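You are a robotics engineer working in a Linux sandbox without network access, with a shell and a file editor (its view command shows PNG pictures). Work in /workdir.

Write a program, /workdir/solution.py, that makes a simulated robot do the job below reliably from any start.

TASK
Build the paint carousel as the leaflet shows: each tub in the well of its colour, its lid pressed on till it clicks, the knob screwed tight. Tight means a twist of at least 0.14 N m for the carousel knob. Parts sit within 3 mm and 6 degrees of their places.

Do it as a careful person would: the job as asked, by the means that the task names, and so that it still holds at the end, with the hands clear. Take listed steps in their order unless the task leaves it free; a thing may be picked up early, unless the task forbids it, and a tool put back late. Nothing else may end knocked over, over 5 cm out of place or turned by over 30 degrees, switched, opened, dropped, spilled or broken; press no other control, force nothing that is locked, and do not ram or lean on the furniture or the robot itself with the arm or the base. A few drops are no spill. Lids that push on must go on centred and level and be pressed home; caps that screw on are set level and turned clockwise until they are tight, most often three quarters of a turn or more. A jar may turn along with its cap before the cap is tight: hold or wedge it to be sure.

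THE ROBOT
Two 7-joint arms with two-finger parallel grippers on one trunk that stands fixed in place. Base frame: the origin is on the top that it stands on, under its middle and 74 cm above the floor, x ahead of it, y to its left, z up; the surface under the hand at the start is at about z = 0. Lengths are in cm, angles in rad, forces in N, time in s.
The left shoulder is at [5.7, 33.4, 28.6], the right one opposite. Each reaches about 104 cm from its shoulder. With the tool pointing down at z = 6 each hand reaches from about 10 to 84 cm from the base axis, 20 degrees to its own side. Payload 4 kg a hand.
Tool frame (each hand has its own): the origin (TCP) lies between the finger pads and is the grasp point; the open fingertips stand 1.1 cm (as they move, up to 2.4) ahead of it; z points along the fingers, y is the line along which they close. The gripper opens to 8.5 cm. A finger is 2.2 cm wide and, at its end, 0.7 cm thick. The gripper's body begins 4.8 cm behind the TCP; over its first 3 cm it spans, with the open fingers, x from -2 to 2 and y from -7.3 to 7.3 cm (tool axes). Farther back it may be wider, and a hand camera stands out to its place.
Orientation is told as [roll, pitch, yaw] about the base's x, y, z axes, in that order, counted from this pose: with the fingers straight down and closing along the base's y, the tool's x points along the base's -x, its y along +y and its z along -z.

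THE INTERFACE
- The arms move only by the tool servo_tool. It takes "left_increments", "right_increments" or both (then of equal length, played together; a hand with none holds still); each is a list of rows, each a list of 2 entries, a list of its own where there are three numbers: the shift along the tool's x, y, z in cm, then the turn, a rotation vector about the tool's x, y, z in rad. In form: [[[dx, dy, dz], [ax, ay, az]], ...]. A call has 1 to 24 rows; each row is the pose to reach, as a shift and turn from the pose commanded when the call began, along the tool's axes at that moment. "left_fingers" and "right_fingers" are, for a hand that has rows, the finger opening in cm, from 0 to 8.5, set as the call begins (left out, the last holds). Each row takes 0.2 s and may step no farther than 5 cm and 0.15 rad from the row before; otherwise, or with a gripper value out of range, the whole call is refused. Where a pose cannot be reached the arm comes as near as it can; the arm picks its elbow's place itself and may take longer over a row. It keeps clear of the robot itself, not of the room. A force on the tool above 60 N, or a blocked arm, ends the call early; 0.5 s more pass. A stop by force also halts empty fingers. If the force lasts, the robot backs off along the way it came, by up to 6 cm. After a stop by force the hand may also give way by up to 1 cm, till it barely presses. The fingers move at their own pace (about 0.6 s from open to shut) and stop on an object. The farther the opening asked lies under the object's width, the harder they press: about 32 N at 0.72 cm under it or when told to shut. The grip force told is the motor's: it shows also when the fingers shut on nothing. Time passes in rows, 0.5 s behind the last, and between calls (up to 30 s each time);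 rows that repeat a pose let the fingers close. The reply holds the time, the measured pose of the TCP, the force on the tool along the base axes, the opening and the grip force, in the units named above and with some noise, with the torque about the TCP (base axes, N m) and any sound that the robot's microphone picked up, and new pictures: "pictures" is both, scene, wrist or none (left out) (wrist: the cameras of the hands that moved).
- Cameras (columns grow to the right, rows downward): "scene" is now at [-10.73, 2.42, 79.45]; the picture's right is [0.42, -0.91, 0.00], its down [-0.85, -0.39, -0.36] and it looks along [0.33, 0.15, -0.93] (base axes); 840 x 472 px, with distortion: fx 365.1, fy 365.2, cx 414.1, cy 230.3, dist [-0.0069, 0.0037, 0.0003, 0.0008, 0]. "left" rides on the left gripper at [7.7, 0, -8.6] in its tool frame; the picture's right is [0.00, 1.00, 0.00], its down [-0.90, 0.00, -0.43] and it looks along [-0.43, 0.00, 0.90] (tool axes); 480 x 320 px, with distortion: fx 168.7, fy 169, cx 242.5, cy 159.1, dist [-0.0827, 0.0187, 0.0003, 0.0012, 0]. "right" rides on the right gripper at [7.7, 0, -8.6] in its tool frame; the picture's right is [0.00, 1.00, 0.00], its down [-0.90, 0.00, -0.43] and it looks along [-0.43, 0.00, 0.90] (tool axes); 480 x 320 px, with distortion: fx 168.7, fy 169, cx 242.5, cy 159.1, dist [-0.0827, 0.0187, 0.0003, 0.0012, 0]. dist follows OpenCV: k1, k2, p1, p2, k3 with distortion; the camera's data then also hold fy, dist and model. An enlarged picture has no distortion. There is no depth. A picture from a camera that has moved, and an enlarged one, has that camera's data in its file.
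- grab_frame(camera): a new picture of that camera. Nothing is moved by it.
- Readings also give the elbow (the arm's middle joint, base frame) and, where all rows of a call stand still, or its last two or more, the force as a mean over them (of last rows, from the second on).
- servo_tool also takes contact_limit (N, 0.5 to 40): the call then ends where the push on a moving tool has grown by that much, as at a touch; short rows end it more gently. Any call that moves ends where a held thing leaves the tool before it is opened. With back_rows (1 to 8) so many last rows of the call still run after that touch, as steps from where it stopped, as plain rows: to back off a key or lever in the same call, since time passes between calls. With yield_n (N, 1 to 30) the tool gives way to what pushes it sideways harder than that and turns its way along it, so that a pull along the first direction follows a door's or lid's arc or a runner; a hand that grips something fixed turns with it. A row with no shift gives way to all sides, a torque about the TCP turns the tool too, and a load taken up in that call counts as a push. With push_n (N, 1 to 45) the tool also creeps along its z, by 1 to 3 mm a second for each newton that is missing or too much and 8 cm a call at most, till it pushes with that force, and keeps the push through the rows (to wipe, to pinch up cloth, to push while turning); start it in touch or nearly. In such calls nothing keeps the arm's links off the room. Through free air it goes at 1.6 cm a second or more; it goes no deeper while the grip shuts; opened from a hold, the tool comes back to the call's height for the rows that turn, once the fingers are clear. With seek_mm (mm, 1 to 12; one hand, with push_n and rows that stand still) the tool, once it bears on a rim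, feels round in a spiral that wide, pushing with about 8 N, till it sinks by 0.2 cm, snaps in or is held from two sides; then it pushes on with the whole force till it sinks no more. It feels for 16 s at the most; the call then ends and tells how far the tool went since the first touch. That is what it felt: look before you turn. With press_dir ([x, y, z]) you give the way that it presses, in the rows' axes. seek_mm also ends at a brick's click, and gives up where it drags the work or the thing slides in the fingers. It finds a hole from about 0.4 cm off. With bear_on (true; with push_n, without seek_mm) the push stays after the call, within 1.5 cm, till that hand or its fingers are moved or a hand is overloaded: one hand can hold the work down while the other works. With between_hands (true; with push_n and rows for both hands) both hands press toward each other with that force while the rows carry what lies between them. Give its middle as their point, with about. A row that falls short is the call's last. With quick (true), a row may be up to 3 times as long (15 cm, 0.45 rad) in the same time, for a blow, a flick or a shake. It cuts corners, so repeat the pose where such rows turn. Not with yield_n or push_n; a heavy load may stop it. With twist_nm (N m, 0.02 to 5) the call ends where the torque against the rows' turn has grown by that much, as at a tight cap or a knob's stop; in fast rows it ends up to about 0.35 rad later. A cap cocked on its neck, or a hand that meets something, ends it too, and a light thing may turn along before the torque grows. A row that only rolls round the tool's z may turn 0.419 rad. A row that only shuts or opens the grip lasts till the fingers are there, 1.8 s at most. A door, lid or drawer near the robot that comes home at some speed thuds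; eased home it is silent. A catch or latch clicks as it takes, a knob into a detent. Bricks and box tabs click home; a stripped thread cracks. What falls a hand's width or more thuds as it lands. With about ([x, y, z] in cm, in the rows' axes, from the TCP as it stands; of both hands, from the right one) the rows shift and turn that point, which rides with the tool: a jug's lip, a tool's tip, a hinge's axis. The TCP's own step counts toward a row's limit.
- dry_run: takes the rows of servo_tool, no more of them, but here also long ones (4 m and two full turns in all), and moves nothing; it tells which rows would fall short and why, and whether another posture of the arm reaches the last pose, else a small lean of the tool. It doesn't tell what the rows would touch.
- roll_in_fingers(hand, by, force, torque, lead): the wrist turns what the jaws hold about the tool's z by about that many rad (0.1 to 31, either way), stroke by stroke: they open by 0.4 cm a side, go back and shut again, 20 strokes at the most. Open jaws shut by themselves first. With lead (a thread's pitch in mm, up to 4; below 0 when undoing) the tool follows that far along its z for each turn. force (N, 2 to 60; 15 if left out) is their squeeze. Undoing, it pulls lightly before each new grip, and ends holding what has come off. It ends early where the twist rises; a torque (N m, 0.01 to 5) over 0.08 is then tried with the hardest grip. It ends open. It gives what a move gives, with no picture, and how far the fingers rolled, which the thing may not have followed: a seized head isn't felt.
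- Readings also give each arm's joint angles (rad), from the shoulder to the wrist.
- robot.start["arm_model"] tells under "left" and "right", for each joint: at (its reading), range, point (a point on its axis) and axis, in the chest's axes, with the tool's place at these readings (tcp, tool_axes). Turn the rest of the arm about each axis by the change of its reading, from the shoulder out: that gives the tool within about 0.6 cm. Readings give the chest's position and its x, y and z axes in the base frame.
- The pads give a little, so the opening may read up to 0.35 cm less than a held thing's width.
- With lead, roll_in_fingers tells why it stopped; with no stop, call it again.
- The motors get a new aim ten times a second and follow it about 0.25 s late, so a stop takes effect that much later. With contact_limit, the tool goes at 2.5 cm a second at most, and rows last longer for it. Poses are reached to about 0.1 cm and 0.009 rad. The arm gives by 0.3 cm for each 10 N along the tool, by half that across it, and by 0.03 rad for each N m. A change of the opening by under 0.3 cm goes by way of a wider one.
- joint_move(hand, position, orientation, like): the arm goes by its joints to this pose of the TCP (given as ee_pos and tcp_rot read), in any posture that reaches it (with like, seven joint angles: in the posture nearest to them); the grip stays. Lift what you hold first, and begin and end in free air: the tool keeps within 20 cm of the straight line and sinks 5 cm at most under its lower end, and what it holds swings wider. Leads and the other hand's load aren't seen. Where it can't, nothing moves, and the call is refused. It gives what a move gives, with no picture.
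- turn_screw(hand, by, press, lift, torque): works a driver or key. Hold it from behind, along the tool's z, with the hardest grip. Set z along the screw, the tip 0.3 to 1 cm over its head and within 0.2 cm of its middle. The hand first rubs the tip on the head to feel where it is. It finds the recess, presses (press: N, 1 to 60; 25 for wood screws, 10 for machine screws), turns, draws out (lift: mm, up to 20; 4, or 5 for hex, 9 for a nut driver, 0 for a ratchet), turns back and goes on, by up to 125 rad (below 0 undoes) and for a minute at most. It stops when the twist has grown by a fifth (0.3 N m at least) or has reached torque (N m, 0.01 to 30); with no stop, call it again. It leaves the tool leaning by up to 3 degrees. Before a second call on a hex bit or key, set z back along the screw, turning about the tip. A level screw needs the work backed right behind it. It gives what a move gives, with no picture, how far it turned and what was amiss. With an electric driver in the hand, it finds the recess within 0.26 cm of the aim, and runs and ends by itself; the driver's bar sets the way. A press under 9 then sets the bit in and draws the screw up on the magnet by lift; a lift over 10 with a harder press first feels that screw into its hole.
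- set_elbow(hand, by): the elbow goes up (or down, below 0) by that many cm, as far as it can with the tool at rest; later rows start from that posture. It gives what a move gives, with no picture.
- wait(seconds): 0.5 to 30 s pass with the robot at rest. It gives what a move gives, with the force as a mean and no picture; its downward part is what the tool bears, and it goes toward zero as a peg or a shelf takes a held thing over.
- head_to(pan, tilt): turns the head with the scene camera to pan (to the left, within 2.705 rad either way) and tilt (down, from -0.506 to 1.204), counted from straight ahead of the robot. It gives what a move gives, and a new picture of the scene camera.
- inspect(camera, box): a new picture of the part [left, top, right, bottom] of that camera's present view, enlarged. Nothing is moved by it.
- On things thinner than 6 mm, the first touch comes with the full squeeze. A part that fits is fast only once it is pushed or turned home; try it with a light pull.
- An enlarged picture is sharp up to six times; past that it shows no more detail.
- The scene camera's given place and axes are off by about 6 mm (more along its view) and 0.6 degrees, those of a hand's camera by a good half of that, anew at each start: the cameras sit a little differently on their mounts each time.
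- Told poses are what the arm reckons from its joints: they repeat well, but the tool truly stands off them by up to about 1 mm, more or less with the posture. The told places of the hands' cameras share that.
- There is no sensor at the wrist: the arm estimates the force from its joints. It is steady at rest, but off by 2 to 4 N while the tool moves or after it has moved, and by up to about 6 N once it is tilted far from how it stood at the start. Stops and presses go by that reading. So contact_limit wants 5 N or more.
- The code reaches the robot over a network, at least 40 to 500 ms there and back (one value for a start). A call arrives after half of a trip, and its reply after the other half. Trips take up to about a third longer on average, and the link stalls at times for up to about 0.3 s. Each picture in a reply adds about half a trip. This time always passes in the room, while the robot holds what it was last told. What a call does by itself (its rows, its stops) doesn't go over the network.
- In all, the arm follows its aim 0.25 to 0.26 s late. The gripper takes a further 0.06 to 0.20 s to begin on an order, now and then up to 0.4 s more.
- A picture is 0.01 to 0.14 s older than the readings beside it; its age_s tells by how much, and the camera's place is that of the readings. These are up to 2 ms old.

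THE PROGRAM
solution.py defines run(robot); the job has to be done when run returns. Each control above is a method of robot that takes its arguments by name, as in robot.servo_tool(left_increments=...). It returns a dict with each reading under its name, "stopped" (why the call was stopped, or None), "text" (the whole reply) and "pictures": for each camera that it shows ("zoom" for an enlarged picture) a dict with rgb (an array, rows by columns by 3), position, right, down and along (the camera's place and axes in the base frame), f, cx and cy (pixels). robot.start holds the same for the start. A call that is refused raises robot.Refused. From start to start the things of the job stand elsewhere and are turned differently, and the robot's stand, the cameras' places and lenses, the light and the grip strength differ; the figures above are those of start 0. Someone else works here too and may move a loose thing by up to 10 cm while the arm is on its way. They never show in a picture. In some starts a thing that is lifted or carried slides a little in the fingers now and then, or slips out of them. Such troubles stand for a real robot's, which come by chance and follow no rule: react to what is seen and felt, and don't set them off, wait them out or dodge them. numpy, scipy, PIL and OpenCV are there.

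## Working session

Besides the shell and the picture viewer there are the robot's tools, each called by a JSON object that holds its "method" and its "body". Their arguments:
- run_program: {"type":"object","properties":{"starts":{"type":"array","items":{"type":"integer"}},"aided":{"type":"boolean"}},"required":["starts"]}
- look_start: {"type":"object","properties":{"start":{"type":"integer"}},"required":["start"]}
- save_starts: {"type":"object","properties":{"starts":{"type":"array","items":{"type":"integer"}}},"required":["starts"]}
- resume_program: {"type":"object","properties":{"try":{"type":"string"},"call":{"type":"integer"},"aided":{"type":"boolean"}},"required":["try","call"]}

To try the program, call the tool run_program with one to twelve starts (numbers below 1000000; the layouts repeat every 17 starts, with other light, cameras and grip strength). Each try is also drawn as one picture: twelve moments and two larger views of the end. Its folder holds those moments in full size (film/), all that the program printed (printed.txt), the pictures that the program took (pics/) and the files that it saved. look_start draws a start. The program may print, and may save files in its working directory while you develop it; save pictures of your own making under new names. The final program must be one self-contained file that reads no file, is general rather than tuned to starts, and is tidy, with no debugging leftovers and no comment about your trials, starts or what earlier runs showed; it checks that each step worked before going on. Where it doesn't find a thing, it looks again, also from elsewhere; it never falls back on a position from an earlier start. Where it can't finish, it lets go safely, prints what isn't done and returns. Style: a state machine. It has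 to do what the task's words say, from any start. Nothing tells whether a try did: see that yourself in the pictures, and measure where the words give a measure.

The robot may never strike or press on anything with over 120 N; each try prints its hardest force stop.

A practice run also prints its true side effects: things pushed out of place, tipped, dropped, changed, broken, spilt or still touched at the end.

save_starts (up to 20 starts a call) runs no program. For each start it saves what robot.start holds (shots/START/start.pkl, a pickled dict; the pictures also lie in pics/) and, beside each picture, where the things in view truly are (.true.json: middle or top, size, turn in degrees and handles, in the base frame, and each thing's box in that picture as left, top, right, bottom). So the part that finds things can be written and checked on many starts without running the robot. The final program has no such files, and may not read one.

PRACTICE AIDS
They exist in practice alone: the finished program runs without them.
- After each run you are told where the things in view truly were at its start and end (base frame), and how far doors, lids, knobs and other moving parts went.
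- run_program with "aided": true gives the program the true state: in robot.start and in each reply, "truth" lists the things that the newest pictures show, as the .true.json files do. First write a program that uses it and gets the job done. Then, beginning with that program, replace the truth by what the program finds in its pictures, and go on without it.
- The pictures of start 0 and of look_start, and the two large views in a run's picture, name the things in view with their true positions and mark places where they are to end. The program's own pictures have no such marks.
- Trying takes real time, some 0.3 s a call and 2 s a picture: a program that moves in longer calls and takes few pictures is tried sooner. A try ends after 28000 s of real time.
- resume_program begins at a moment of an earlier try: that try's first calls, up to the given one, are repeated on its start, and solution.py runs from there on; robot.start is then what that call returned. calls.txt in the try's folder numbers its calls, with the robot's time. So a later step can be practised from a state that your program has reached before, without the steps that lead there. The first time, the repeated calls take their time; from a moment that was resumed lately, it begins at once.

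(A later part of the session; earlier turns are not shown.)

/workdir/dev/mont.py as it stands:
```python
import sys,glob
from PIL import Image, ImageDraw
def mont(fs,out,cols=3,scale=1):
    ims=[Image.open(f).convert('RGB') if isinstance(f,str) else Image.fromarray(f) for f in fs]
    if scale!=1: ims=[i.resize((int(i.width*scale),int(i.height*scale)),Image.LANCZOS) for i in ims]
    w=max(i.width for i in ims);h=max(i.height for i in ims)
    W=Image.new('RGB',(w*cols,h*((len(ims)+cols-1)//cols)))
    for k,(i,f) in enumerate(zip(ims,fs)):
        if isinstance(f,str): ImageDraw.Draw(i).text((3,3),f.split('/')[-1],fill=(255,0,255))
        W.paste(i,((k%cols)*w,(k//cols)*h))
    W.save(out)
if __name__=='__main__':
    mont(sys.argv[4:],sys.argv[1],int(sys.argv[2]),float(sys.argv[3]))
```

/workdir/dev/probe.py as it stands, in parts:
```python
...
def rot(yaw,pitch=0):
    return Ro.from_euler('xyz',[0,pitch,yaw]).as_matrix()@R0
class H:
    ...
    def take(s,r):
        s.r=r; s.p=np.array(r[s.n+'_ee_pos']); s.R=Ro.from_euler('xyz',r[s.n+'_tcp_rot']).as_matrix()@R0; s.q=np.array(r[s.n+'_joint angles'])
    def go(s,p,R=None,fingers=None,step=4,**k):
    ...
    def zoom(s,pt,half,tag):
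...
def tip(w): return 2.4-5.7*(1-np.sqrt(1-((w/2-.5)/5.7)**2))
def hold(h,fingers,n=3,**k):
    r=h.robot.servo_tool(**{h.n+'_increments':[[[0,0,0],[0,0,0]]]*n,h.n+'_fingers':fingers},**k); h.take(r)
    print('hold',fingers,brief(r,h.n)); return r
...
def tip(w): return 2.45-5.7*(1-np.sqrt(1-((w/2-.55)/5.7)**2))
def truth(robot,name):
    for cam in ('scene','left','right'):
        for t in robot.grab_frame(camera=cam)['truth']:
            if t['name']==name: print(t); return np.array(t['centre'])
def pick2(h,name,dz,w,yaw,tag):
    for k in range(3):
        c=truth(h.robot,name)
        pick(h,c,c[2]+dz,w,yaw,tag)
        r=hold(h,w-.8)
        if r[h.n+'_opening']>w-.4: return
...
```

View /workdir/pics/a.png

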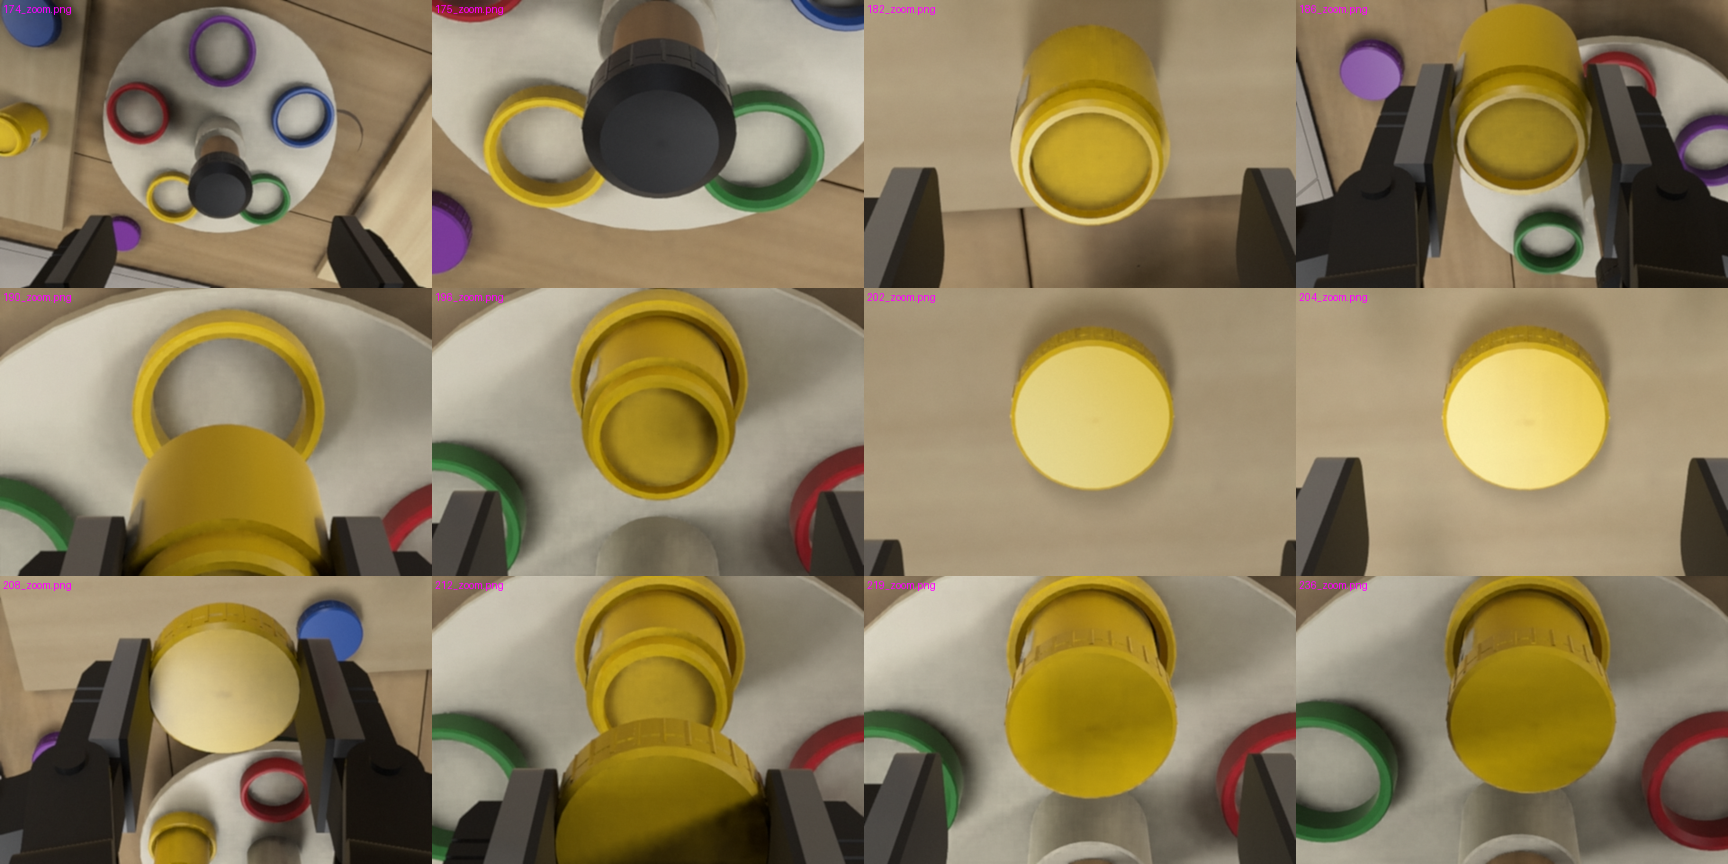

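```bash
cd /workdir; grep -v "^go\|times" runs/009_start3/printed.txt | sed 's/left_//g; s/left joints allow[^|]*//; s/tcp_rot[^|]*|//; s/wrist_[^|]*|//g; s/the commanded.*//' | cut -c1-200 | sed -n '36,46p'; grep -n heard runs/00[4-9]*/printed.txt | sed 's/|.*heard/ heard/' | cut -c1-200; python3 - <<'E'
import pickle,numpy as np
np.set_printoptions(precision=3,suppress=True,linewidth=200)
from scipy.spatial.transform import Rotation as Ro
d=pickle.load(open('shots/3/start.pkl','rb'))
for h in ('left','right'):
    m=d['arm_model'][h]
    def fk(q):
        P=np.array(m['point']+[m['tcp']]);A=np.array(m['axis']);T=np.array(m['tool_axes']).T
        for i in range(7):
            R=Ro.from_rotvec(A[i]*(q[i]-m['at'][i])).as_matrix()
            P[i+1:]=(P[i+1:]-P[i])@R.T+P[i];A[i+1:]=A[i+1:]@R.T;T=R@T
        return P+[0,0,28.57],A,T
    print(*fk(np.zeros(7)),sep='\n')
    if h=='left':
        q=np.array([0.894,0.398,0.161,1.801,-0.073,0.949,2.145])
        for yaw in np.arange(.3,3.31,.1):
            Rt=Ro.from_euler('z',yaw).as_matrix()@np.diag([-1.,1,-1])
            for it in range(3):
                P,A,T=fk(q);J=np.vstack([np.cross(A,P[7]-P[:7]).T/100,A.T])
                e=np.r_[([35.8,3.7,18]-P[7])/100,Ro.from_matrix(Rt@T.T).as_rotvec()]
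                q=q+np.linalg.pinv(J)@e
            if abs(yaw-1.8)<.01 or yaw>3.29: print(yaw,q)
E
```

```text
time: 493.7 | ee_pos: [32.51, 8.62, 9.66] |    opening: 3.49 | grasp_force: 29.4 | | stopped in row 9 (left hand): the force on the tool changed by as much as was asked; 
    [('turntable', [35.8, 3.6, 4.7], -2.0, 0), ('tub', [15.8, -25.3, 1.9], 46.0, 0), ('lid', [32.6, 8.5, 7.7], -18.0, 0)]
time: 498.0 | ee_pos: [32.62, 8.48, 8.73] |    opening: 3.44 | grasp_force: 29.4 | 
    [('turntable', [35.8, 3.7, 4.7], -2.0, 2), ('tub', [15.8, -25.3, 1.9], 46.0, 0), ('lid', [32.6, 8.5, 7.3], -18.0, 0)]
hold 5 time: 500.7 | ee_pos: [32.62, 8.52, 8.75] |   mean force: [-0.51, 1.61, 1.05] |  opening: 5.04 | grasp_force: 0.1 | 
    [('turntable', [35.8, 3.6, 4.7], -3.0, 0), ('tub', [15.8, -25.3, 1.9], 46.0, 0), ('lid', [32.7, 8.4, 7.4], -18.0, 1)]
hold 0 time: 504.1 | ee_pos: [32.59, 8.56, 12.98] |   mean force: [0.35, 0.45, -0.76] |  opening: 0.0 | grasp_force: 23.6 | 
time: 507.4 | ee_pos: [32.59, 8.57, 10.28] |    opening: 0.0 | grasp_force: 20.1 | | stopped in row 8 (left hand): the force on the tool changed by as much as was asked; 
hold 0 time: 509.7 | ee_pos: [32.55, 8.58, 10.24] |   mean force: [-0.48, 3.9, 9.66] |  opening: 0.0 | grasp_force: 20.0 | 
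    [('foot', [35.8, 3.7, 5.5], 145.0, 0), ('turntable', [35.8, 3.7, 4.7], -2.0, 2), ('tub', [15.8, -25.3, 1.9], 46.0, 0), ('lid', [32.6, 8.4, 7.3], -18.0, 0)]
hold 0 time: 512.3 | ee_pos: [32.54, 8.59, 10.22] |   mean force: [-0.86, 4.07, 14.5] |  opening: 0.0 | grasp_force: 20.3 | 
runs/009_start3/printed.txt:64:hold 0 time: 437.0  heard: snap
[[  6.     33.     15.74 ]
 [  5.997  33.538  28.57 ]
 [  5.999  34.171  49.608]
 [  5.999  33.543  70.652]
 [  6.008  32.9    91.497]
 [  6.006  32.885 102.091]
 [  6.006  32.865 118.831]
 [  6.009  32.863 133.041]]
[[ 0.  0. -1.]
 [-0.  1.  0.]
 [ 0. -0.  1.]
 [-0.  1. -0.]
 [ 0. -0.  1.]
 [ 0.  1. -0.]
 [ 0.  0.  1.]]
[[-1. -0.  0.]
 [ 0. -1.  0.]
 [ 0.  0.  1.]]
1.8000000000000005 [ 1.152  0.423  0.524  1.812 -0.251  0.972  0.818]
3.3000000000000007 [ 1.403  0.509  0.914  1.821 -0.464  1.042 -0.467]
[[  6.    -33.     15.74 ]
 [  5.999 -33.541  28.57 ]
 [  6.001 -34.179  49.612]
 [  5.996 -33.54   70.652]
 [  6.    -32.903  91.487]
 [  5.999 -32.882 102.088]
 [  6.007 -32.865 118.838]
 [  6.014 -32.857 133.038]]
[[ 0.  0.  1.]
 [ 0.  1.  0.]
 [ 0.  0. -1.]
 [-0.  1.  0.]
 [-0. -0. -1.]
 [ 0.  1. -0.]
 [-0. -0. -1.]]
[[-1. -0.  0.]
 [ 0. -1.  0.]
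 [ 0.  0.  1.]]
```

```bash
cd /workdir; cat dev/probe.py > solution.py; cat >> solution.py <<'E'
def run(robot):
    L=H(robot,'left'); R=H(robot,'right')
    def jm(h,p,yaw,pitch,like=None):
        k={} if like is None else dict(like=like)
        r=robot.joint_move(hand=h.n,position=list(p),orientation=[0,pitch,yaw],**k); h.take(r); h.cp,h.cR=np.array(p,float),rot(yaw,pitch); print('jm',h.p,h.q)
    jm(R,[35,-25,31.5],np.pi/2,-1.126)
    for name,dz,w,tag in (('yellow paint tub',-1,3.2,'tub'),('blue tub lid',-.2,3.5,'lid'),('carousel knob',-.4,3.2,'knob'),('carousel turntable',.3,3.2,'tt'),('carousel foot',2,1.,'foot')):
        c=truth(robot,name)
        if tag=='foot':
            L.go([35,30,30]); R.go([35.8,-6,20]); R.go([35.8,-4,14],rot(np.pi/2,-1.0)); R.zoom([35.8,3.7,10.5],2,'stud_side'); R.zoom([35.8,3.7,1],7,'foot_side'); break
        pick2(L,name,dz,w,1.8,tag)
        L.go([35,15,30],rot(np.pi)); y=6 if tag!='tt' else 2
        R.go([35,y,31.5])
        half=3 if tag!='tt' else 6.5
        R.zoom([35,15,28.3],half,tag+'_side')
        L.go([35,15,30],rot(np.pi/2)); R.zoom([35,15,28.3],half,tag+'_side2')
        L.go([35,15,30],rot(np.pi/2,.7)); R.zoom([35,14,28.7],half,tag+'_under')
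        L.go([35,15,30],rot(1.8)); R.go([35,-25,31.5])
        L.go([c[0],c[1],22]); L.go([c[0],c[1],c[2]+dz+tip(w)+1]); L.go([c[0],c[1],c[2]+dz+tip(w)],step=.3,contact_limit=6); hold(L,w+2); L.go([c[0],c[1],22])
E
```

```text
(no output)
```

{"method": "run_program", "body": {"starts": [3], "aided": true}}

```text
start 3: the program ran to its end; ended at 174 s after 115 calls; force stops 0; side effects: none; picture: runs/010_start3/film.png
truly, at the start (base frame, cm): carousel foot middle [35.8, 3.7, 5.5], turned 145.0 degrees; bearing ring middle [15.4, 18.1, 0.6], turned 111.0 degrees; carousel turntable middle [37.6, 23.9, 2.7], turned -1.0 degrees; red paint tub middle [31.9, -31.4, 1.9], turned 96.0 degrees; yellow paint tub middle [39.9, -10.9, 2.8], turned 120.0 degrees; green paint tub middle [29.0, -18.5, 2.8], turned -17.0 degrees; blue paint tub middle [15.8, -25.3, 1.9], turned 46.0 degrees; purple paint tub middle [44.1, -30.8, 1.9], turned 128.0 degrees; carrying grip middle [20.8, 9.4, 1.8], turned -36.0 degrees; red tub lid middle [10.0, -13.8, 0.6], turned -157.0 degrees; yellow tub lid middle [37.6, -19.1, 1.5], turned 9.0 degrees; green tub lid middle [61.7, -21.0, 0.6], turned -130.0 degrees; blue tub lid middle [32.2, -10.7, 1.5], turned -56.0 degrees; purple tub lid middle [48.8, -2.1, 0.6], turned 121.0 degrees; carousel knob middle [28.2, 44.0, 0.9], turned 64.0 degrees; yellow painting shirt middle [38.9, -43.0, 3.3], its own corners (two of the hem, then the upper outer ends) [[30.5, -43.9, 0.2], [37.5, -42.6, 0.1], [43.4, -52.7, 0.1], [32.9, -35.6, 0.1]], the middle of its top edge [47.6, -45.6, 0.2], 21% lying open
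truly, at the end (base frame, cm): carousel foot middle [35.8, 3.7, 5.5], turned 145.0 degrees; bearing ring middle [15.4, 18.1, 0.6], turned 111.0 degrees; carousel turntable middle [37.7, 23.9, 2.7], turned -1.0 degrees; red paint tub middle [31.9, -31.4, 1.9], turned 96.0 degrees; yellow paint tub middle [39.9, -10.9, 2.8], turned 120.0 degrees; green paint tub middle [29.0, -18.5, 2.8], turned -17.0 degrees; blue paint tub middle [15.8, -25.3, 1.9], turned 46.0 degrees; purple paint tub middle [44.1, -30.8, 1.9], turned 128.0 degrees; carrying grip middle [20.8, 9.4, 1.8], turned -36.0 degrees; red tub lid middle [10.0, -13.8, 0.6], turned -157.0 degrees; yellow tub lid middle [37.6, -19.1, 1.5], turned 9.0 degrees; green tub lid middle [61.7, -21.0, 0.6], turned -130.0 degrees; blue tub lid middle [21.8, -13.2, 1.1], turned -65.0 degrees; purple tub lid middle [48.8, -2.1, 0.6], turned 121.0 degrees; carousel knob middle [28.3, 44.1, 0.9], turned 64.0 degrees; paint tub board middle [36.5, -17.5, 0.5], turned -90.0 degrees
ide2 [172, 113, 309, 205] 3.41 times; it has an f, cx and cy of its own (320, 480, 3) 0.6393256187438965
go left [35. 15. 30.] err [ 0.01 -0.14 -0.1 ] [ 0.004 -0.002  0.003] q [ 0.506  0.052  0.602  2.096 -0.785  1.21   2.035] t 156.2 None [-1.7, 0.3, -1.1] 3.19
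tt_under [169, 114, 312, 210] 3.26 times; it has an f, cx and cy of its own (320, 480, 3) 0.5552477836608887
go left [35. 15. 30.] err [ 0.03 -0.22 -0.12] [0.    0.    0.005] q [ 0.82   0.099  0.293  1.785 -0.03   1.262  0.819] t 158.6 None [-0.6, 2.0, -1.2] 3.19
go right [ 35.  -25.   31.5] err [-0.04 -0.03 -0.06] [-0.    -0.001 -0.004] q [-0.518  0.34   0.115  2.073 -0.848  1.621 -0.552] t 160.7 None [1.1, 1.3, 4.3] 8.53
go left [37.6 23.9 22. ] err [-0.06 -0.09 -0.02] [ 0.002 -0.001  0.005] q [ 0.614  0.155  0.382  2.005 -0.065  0.993  1.134] t 162.3 None [-0.1, 1.2, -0.2] 3.19
go left [37.6   23.9    6.352] err [ 0.02  -0.04  -0.092] [ 0.004 -0.001  0.005] q [ 0.489  0.492  0.274  2.229 -0.29   0.452  1.354] t 163.8 None [-1.1, 1.4, -1.6] 3.19
go left [37.6   23.9    5.352] err [ 0.    -0.07  -0.002] [ 0.004 -0.001  0.005] q [ 0.473  0.517  0.255  2.234 -0.302  0.421  1.365] t 165.4 None [-1.3, 1.4, 0.7] 3.19
hold 5.2 time: 167.1 | left_ee_pos: [37.64, 23.82, 5.34] | left_tcp_rot: [-0.002, -0.004, 1.805] | left_wrist_force: [-0.3, 0.5, 0.0] | left_mean force: [-0.1, 0.63, -0.02] | left_wrist_torque: [-0.15, 0.1, 0.12] | left_opening: 5.25 | left_grasp_force: 0.0 | left joints allow a turn about the tool's z of: [3.316, -5.411]
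go left [37.6 23.9 22. ] err [-0.03 -0.08  0.03] [ 0.001 -0.003  0.005] q [ 0.602  0.154  0.367  2.005 -0.063  0.991  1.133] t 168.8 None [-0.8, 0.0, -1.0] 5.25
{'name': 'carousel foot', 'centre': [35.8, 3.7, 5.5], 'size': [13.0, 13.0, 11.1], 'yaw': 145.0, 'tilt': 0, 'foot_top_z': [0.0, 11.1]}
go left [35. 30. 30.] err [ 0.   -0.08 -0.02] [ 0.001 -0.003  0.006] q [ 0.525 -0.035  0.412  1.918  0.016  1.251  1.216] t 170.3 None [0.5, -0.4, -0.7] 5.25
go right [35.8 -6.  20. ] err [-0.09 -0.01 -0.07] [0.002 0.001 0.002] q [-0.119  0.581 -0.11   2.344 -1.422  1.087 -0.251] t 172.3 None [3.7, 1.7, 5.1] 8.53
go right [35.8 -4.  14. ] err [-0.11  0.03 -0.04] [0.004 0.004 0.006] q [ 0.007  0.67  -0.117  2.344 -1.569  0.927 -0.159] t 173.4 None [2.2, 2.0, 3.4] 8.53
stud_side [200, 138, 281, 192] 5.88 times; it has an f, cx and cy of its own (320, 480, 3) 0.5142486095428467
foot_side [153, 28, 328, 145] 2.54 times; it has an f, cx and cy of its own (320, 480, 3) 0.4312632083892822
```

```bash
cd /workdir; grep -n "left the tool" runs/010_start3/printed.txt | cut -c1-100; python3 - <<'E'
import sys,pickle,glob
sys.path.insert(0,'dev')
from mont import mont
fs=[f'runs/010_start3/{t}.pkl' for t in 'tub_side tub_side2 tub_under lid_side lid_side2 lid_under knob_side knob_under tt_side tt_under stud_side foot_side'.split()]
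mont([pickle.load(open(f,'rb'))['pic']['rgb'] for f in fs],'pics/a.png',4,1)
E
```

```text
52:go left [ 32.2   -10.7     4.622] err [0.09  0.14  4.778] [ 0.01  -0.001  0.001] q [ 1.309  0.731
```

View /workdir/pics/a.png

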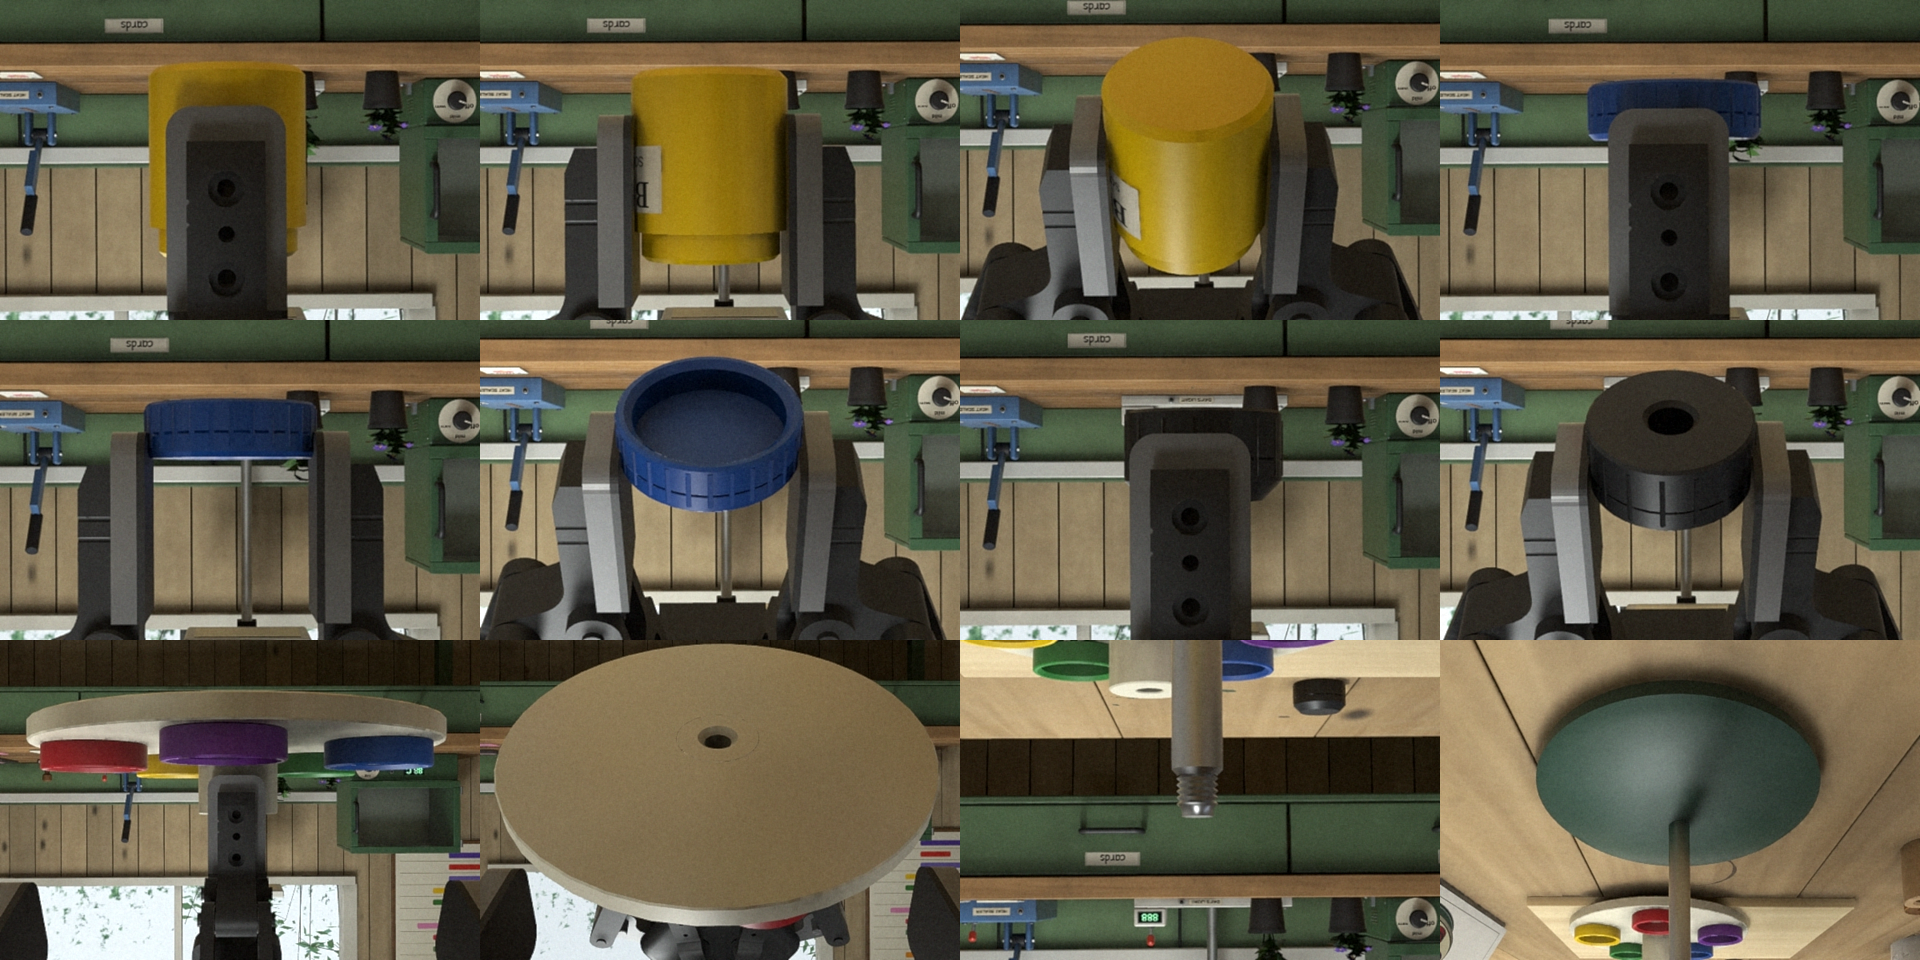

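```bash
mkdir -p /workdir/src; cd /workdir; cat > src/00_head.py <<'E'
"""Builds the paint carousel: ring, turntable, grip and knob on the post, tubs in the wells, lids on the tubs.

Every part is a solid of revolution, so one edge fitter measures them all: on the table, between the
fingers and on the carousel. A state machine takes the parts in the leaflet's order, and checks each
step by sight, touch or sound before it goes on.
"""
import itertools
from dataclasses import dataclass, field
from functools import cached_property

import cv2
import numpy as np
from scipy import ndimage
from scipy.spatial import cKDTree
from scipy.spatial.transform import Rotation

UP = np.array([0.0, 0.0, 1.0])
COLOURS = ("red", "yellow", "green", "blue", "purple")  # the wells, counter-clockwise from above


# ---------------------------------------------------------------- geometry

def norm(v):
    return np.linalg.norm(v, axis=-1)


def unit(v):
    return v / np.maximum(norm(v), 1e-9)[..., None]


def wrap(angle):
    return (angle + np.pi) % (2 * np.pi) - np.pi


def heading(angle):
    return np.stack([np.cos(angle), np.sin(angle), np.zeros_like(angle)], -1)


def bearing(v):
    return np.arctan2(v[..., 1], v[..., 0])


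def turn(vector):
    return Rotation.from_rotvec(vector).as_matrix()


def swing(a, b):
    """The smallest rotation that takes direction a to direction b."""
    cross = np.cross(a, b)
    about = unit(cross) if norm(cross) > 1e-7 else np.array([1.0, 0.0, 0.0])
    return turn(about * np.arctan2(norm(cross), a @ b))


@dataclass(frozen=True)
class Pose:
    p: np.ndarray = field(default_factory=lambda: np.zeros(3))
    R: np.ndarray = field(default_factory=lambda: np.eye(3))

    def __mul__(self, other):
        return Pose(self.apply(other.p), self.R @ other.R)

    def apply(self, points):
        return np.asarray(points) @ self.R.T + self.p

    def inverse(self):
        return Pose(-self.p @ self.R, self.R.T)

    def moved(self, shift):
        return Pose(self.p + shift, self.R)

    @property
    def axis(self):
        return self.R[:, 2]

    @property
    def tilt(self):
        return np.arccos(np.clip(self.R[2, 2], -1, 1))


E
cat > src/10_shapes.py <<'E'
# ---------------------------------------------------------------- the parts' shapes

class Shape:
    """Solids of revolution side by side. An outline is a closed list of (radius, height above the
    bottom); the shape's origin is its middle."""

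    def __init__(self, outline, *satellites, step=0.25):
        self.radius, self.height = np.max(outline, 0)
        self.half = self.height / 2
        self.step = step
        faces, points, tangents = [], [], []
        for corners, at in [(outline, np.zeros(3)), *satellites]:
            corners = np.array(corners, float) - [0, self.half]
            sides = np.roll(corners, -1, 0) - corners
            for (r, z), side, before in zip(corners, sides, np.roll(sides, 1, 0)):
                if r > 0 or side[0] > 0:
                    faces.append([at[0], at[1], r, z, *side])
                if r > 0 and unit(side) @ unit(before) < 0.9:
                    a = np.linspace(0, 2 * np.pi, max(20, int(2 * np.pi * r / step)), endpoint=False)
                    points.append(at + r * heading(a) + z * UP)
                    tangents.append(heading(a + np.pi / 2))
        self.faces = np.array(faces)
        self.creases, self.tangents = np.vstack(points), np.vstack(tangents)

    def hides(self, points, eye):
        """Which points the solid hides from the eye, all in its own frame."""
        x, y, r, z, dr, dz = self.faces.T
        ray = unit(eye - points)
        rise = np.where(abs(ray[:, 2:]) < 1e-4, 1e-4, ray[:, 2:])
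        t0, dt = (z - points[:, 2:]) / rise, dz / rise
        x0, y0 = points[:, :1] - x + t0 * ray[:, :1], points[:, 1:2] - y + t0 * ray[:, 1:2]
        dx, dy = dt * ray[:, :1], dt * ray[:, 1:2]
        a, b, c = dx**2 + dy**2 - dr**2 + 1e-12, x0 * dx + y0 * dy - r * dr, x0**2 + y0**2 - r**2
        root = b * b - a * c
        hidden = np.zeros(len(points), bool)
        for sign in (-1, 1):
            s = (sign * np.sqrt(np.maximum(root, 0)) - b) / a
            hidden |= ((root > 0) & (s >= 0) & (s <= 1) & (t0 + s * dt > 0.01)).any(1)
        return hidden

    def edges(self, eye):
        """Points and tangents of the creases and wall silhouettes that the eye sees."""
        points, tangents = [self.creases], [self.tangents]
        for x, y, r, z, dr, dz in self.faces:
            way = eye[:2] - [x, y]
            if dr == 0 and dz > 0.4 and norm(way) > r:
                heights = np.arange(z + self.step / 4, z + dz, self.step)[:, None] * UP
                for sign in (-1, 1):
                    side = heading(bearing(way) + sign * np.arccos(r / norm(way)))
                    points.append([x, y, 0] + (r + 0.002) * side + heights)
                    tangents.append(np.tile(UP, (len(heights), 1)))
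        points, tangents = np.vstack(points), np.vstack(tangents)
        seen = ~self.hides(points, eye)
        return points[seen], tangents[seen]

    def drop(self, pose):
        """How far the lowest point lies under the middle."""
        return self.half * abs(np.cos(pose.tilt)) + self.radius * np.sin(pose.tilt)


E
cat > src/20_vision.py <<'E'
# ---------------------------------------------------------------- pictures

class View:
    """An undistorted picture with its camera. `told` is the camera's pose as the robot tells it."""

    TURN_WEIGHT = 5.0  # pixels of distance that count as much as half a radian of edge direction

    def __init__(self, picture, correction=Pose()):
        self.rgb = np.ascontiguousarray(picture["rgb"], np.uint8)
        self.f, self.centre = picture["f"], np.array([picture["cx"], picture["cy"]])
        axes = np.column_stack([picture[name] for name in ("right", "down", "along")])
        self.told = Pose(np.array(picture["position"], float), Rotation.from_matrix(axes).as_matrix())
        self.camera = self.told * correction
        self.size = np.array(self.rgb.shape[1::-1])
        self.screens = []  # (shape, pose) of things that stand in the way

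    def project(self, points):
        local = (np.asarray(points) - self.camera.p) @ self.camera.R
        return self.centre + self.f * local[..., :2] / np.maximum(local[..., 2:], 1e-3)

    def on_plane(self, pixels, z):
        flat = (np.asarray(pixels, float) - self.centre) / self.f
        ray = flat @ self.camera.R[:, :2].T + self.camera.axis
        return self.camera.p + ray * (z - self.camera.p[2]) / np.minimum(ray[..., 2:], -1e-3)

    def scale(self, point):
        """Pixels to the centimetre at a point."""
        return self.f / max((point - self.camera.p) @ self.camera.axis, 1.0)

    def within(self, pixels, margin=3):
        return ((pixels >= margin) & (pixels <= self.size - 1 - margin)).all(-1)

    def sample(self, image, pixels):
        u, v = np.moveaxis(np.clip(np.rint(pixels), 0, self.size - 1).astype(int), -1, 0)
        return image[v, u]

    @cached_property
    def lab(self):
        return cv2.cvtColor(cv2.GaussianBlur(self.rgb.astype(np.float32) / 255, (0, 0), 1.1), cv2.COLOR_RGB2Lab)

    @cached_property
    def edges(self):
        """Colour edges to a fraction of a pixel: their places, the angles of their normals, their weights."""
        gx, gy = (cv2.Sobel(self.lab, cv2.CV_32F, *order, scale=1 / 8) for order in ((1, 0), (0, 1)))
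        xx, yy, xy = (gx * gx).sum(2), (gy * gy).sum(2), (gx * gy).sum(2)
        strength = np.sqrt((xx + yy + np.hypot(xx - yy, 2 * xy)) / 2)
        floor = max(0.2, 2.4 * np.percentile(strength, 35))
        v, u = np.nonzero(strength > floor)
        angle = np.arctan2(2 * xy[v, u], (xx - yy)[v, u]) / 2
        nu, nv, peak = np.cos(angle), np.sin(angle), strength[v, u]
        ahead, behind = (ndimage.map_coordinates(strength, [v + s * nv, u + s * nu], order=1, mode="nearest")
                         for s in (1, -1))
        ridge = (peak >= ahead) & (peak > behind)
        offset = (ahead - behind) / np.maximum(2 * (2 * peak - ahead - behind), 1e-6)
        places = np.column_stack([u + offset * nu, v + offset * nv])
        return places[ridge], angle[ridge], np.clip(peak[ridge] / floor - 0.7, 0, 1)

    def edge_key(self, pixels, angle):
        return np.column_stack([pixels, self.TURN_WEIGHT * heading(2 * angle)[:, :2]])

    @cached_property
    def edge_tree(self):
        return cKDTree(self.edge_key(*self.edges[:2]))

    def outline(self, shape, pose):
        """The shape's edges that should show in this picture, in the shape's frame."""
        points, tangents = shape.edges(pose.inverse().apply(self.camera.p))
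        seen = self.within(self.project(pose.apply(points)))
        for other, place in self.screens:
            back = place.inverse()
            seen &= ~other.hides((back * pose).apply(points), back.apply(self.camera.p))
        return points[seen], tangents[seen]

    def draw(self, outline, pose):
        """An outline's points in the room, their pixels and the angles of their normals in the picture."""
        points = pose.apply(outline[0])
        pixels = self.project(points)
        along = self.project(points + 0.01 * outline[1] @ pose.R.T) - pixels
        return points, pixels, bearing(along) + np.pi / 2

    def match(self, outline, pose, tolerance):
        """Pairs each outline point with the nearest like edge. Gives the points, their misses in pixels,
        how the misses change as the points move, and how far each pair is to be trusted."""
        points, pixels, angle = self.draw(outline, pose)
        distance, nearest = self.edge_tree.query(self.edge_key(pixels, angle))
        normal = heading(angle)[:, :2]
        miss = ((pixels - self.edges[0][nearest]) * normal).sum(1)
        astray = np.maximum(distance**2 - miss**2, 0) / (2.5 + tolerance / 2)**2
        trust = self.edges[2][nearest] * np.exp(-(miss / tolerance)**2 / 2 - astray**2)
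        depth = (points - self.camera.p) @ self.camera.axis
        slope = np.column_stack([self.f * normal, -(normal * (pixels - self.centre)).sum(1)]) / depth[:, None]
        return points, miss, slope @ self.camera.R.T, trust


E
cat > dev/shapefit.py <<'E'
import sys,pickle,glob
sys.path.insert(0,'/workdir/dev')
from mont import mont
for f in ('00_head','10_shapes','20_vision'): exec(open(f'/workdir/src/{f}.py').read())
np.set_printoptions(precision=3,suppress=True,linewidth=200)
def overlay(v,shape,pose,edges=False,k=1):
    im=cv2.resize(v.rgb,None,fx=k,fy=k,interpolation=cv2.INTER_CUBIC)
    if edges:
        for p,w in zip(v.edges[0],v.edges[2]):
            x,y=np.clip(np.rint((p+.5)*k-.5),0,v.size*k-1).astype(int); im[y,x]=(0,int(255*w),255)
    if shape:
        o=v.outline(shape,pose); pts,miss,_,tr=v.match(o,pose,1.)
        for p,t in zip(v.project(pts),tr):
            cv2.circle(im,tuple(np.rint(((p+.5)*k-.5)*16).astype(int)),14,(int(255*(1-t)),int(255*t),int(255*(1-t))),-1,cv2.LINE_AA,4)
    return im
def load(run,tag):
    d=pickle.load(open(f'/workdir/runs/{run:03d}_start3/{tag}.pkl','rb')); v=View(d['pic']); v.tool=Pose(d['p'],d['R']); v.tag=tag; return v
E
cat > /tmp/t.py <<'E'
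exec(open('/workdir/dev/shapefit.py').read())
import time
vs=[load(3,'grip0'),load(4,'ring_far'),load(5,'knob_held'),load(9,'yellowtub_in'),load(3,'post2'),load(9,'car0')]
t=time.time(); [v.edge_tree for v in vs]; print(time.time()-t)
mont([overlay(v,None,None,True) for v in vs],'/workdir/pics/a.png',3)
# pixel convention: same pose, two zooms
for a,b in ((load(3,'foot0'),load(3,'post0')),(load(3,'foot1'),load(3,'post1')),(load(9,'car0'),load(9,'knobon0')),(load(9,'car1'),load(9,'knobon1')),(load(4,'ring_over_w'),load(4,'ring_over'))):
    s=b.f/a.f; M=np.array([[1/s,0,a.centre[0]-b.centre[0]/s],[0,1/s,a.centre[1]-b.centre[1]/s]])
    w=cv2.warpAffine(a.lab[...,0],M,(480,320),flags=cv2.WARP_INVERSE_MAP|cv2.INTER_CUBIC)
    W=np.eye(2,3,dtype=np.float32); _,W=cv2.findTransformECC(cv2.GaussianBlur(b.lab[...,0],(0,0),1.5*s),w,W,cv2.MOTION_AFFINE)
    print(s,'shift in wide px',(W@[240,160,1]-[240,160])/s,'expected if half-pixel',-.5*(1-1/s),W[0,0],W[1,1],a.told.p-b.told.p)
E
python3 /tmp/t.py
```

```text
0.2006978988647461
2.375029897153791 shift in wide px [-0.142 -0.259] expected if half-pixel -0.28947633434038267 0.997294 1.0004678 [ 0.   -0.01  0.01]
2.3678682263069946 shift in wide px [-0.258 -0.373] expected if half-pixel -0.2888396007662063 0.9991806 0.99879986 [ 0.01  0.   -0.01]
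2.3338096599028297 shift in wide px [-0.253 -0.4  ] expected if half-pixel -0.28575802106294396 0.99873716 0.99944574 [-0.01 -0.01  0.01]
2.357244927122035 shift in wide px [-0.798 -0.189] expected if half-pixel -0.28788797284190104 0.9999288 0.9978152 [-0.02  0.   -0.03]
2.342476914720261 shift in wide px [-0.258 -0.34 ] expected if half-pixel -0.28655072463768116 0.9989416 1.0034171 [-0.02  0.02  0.01]
```

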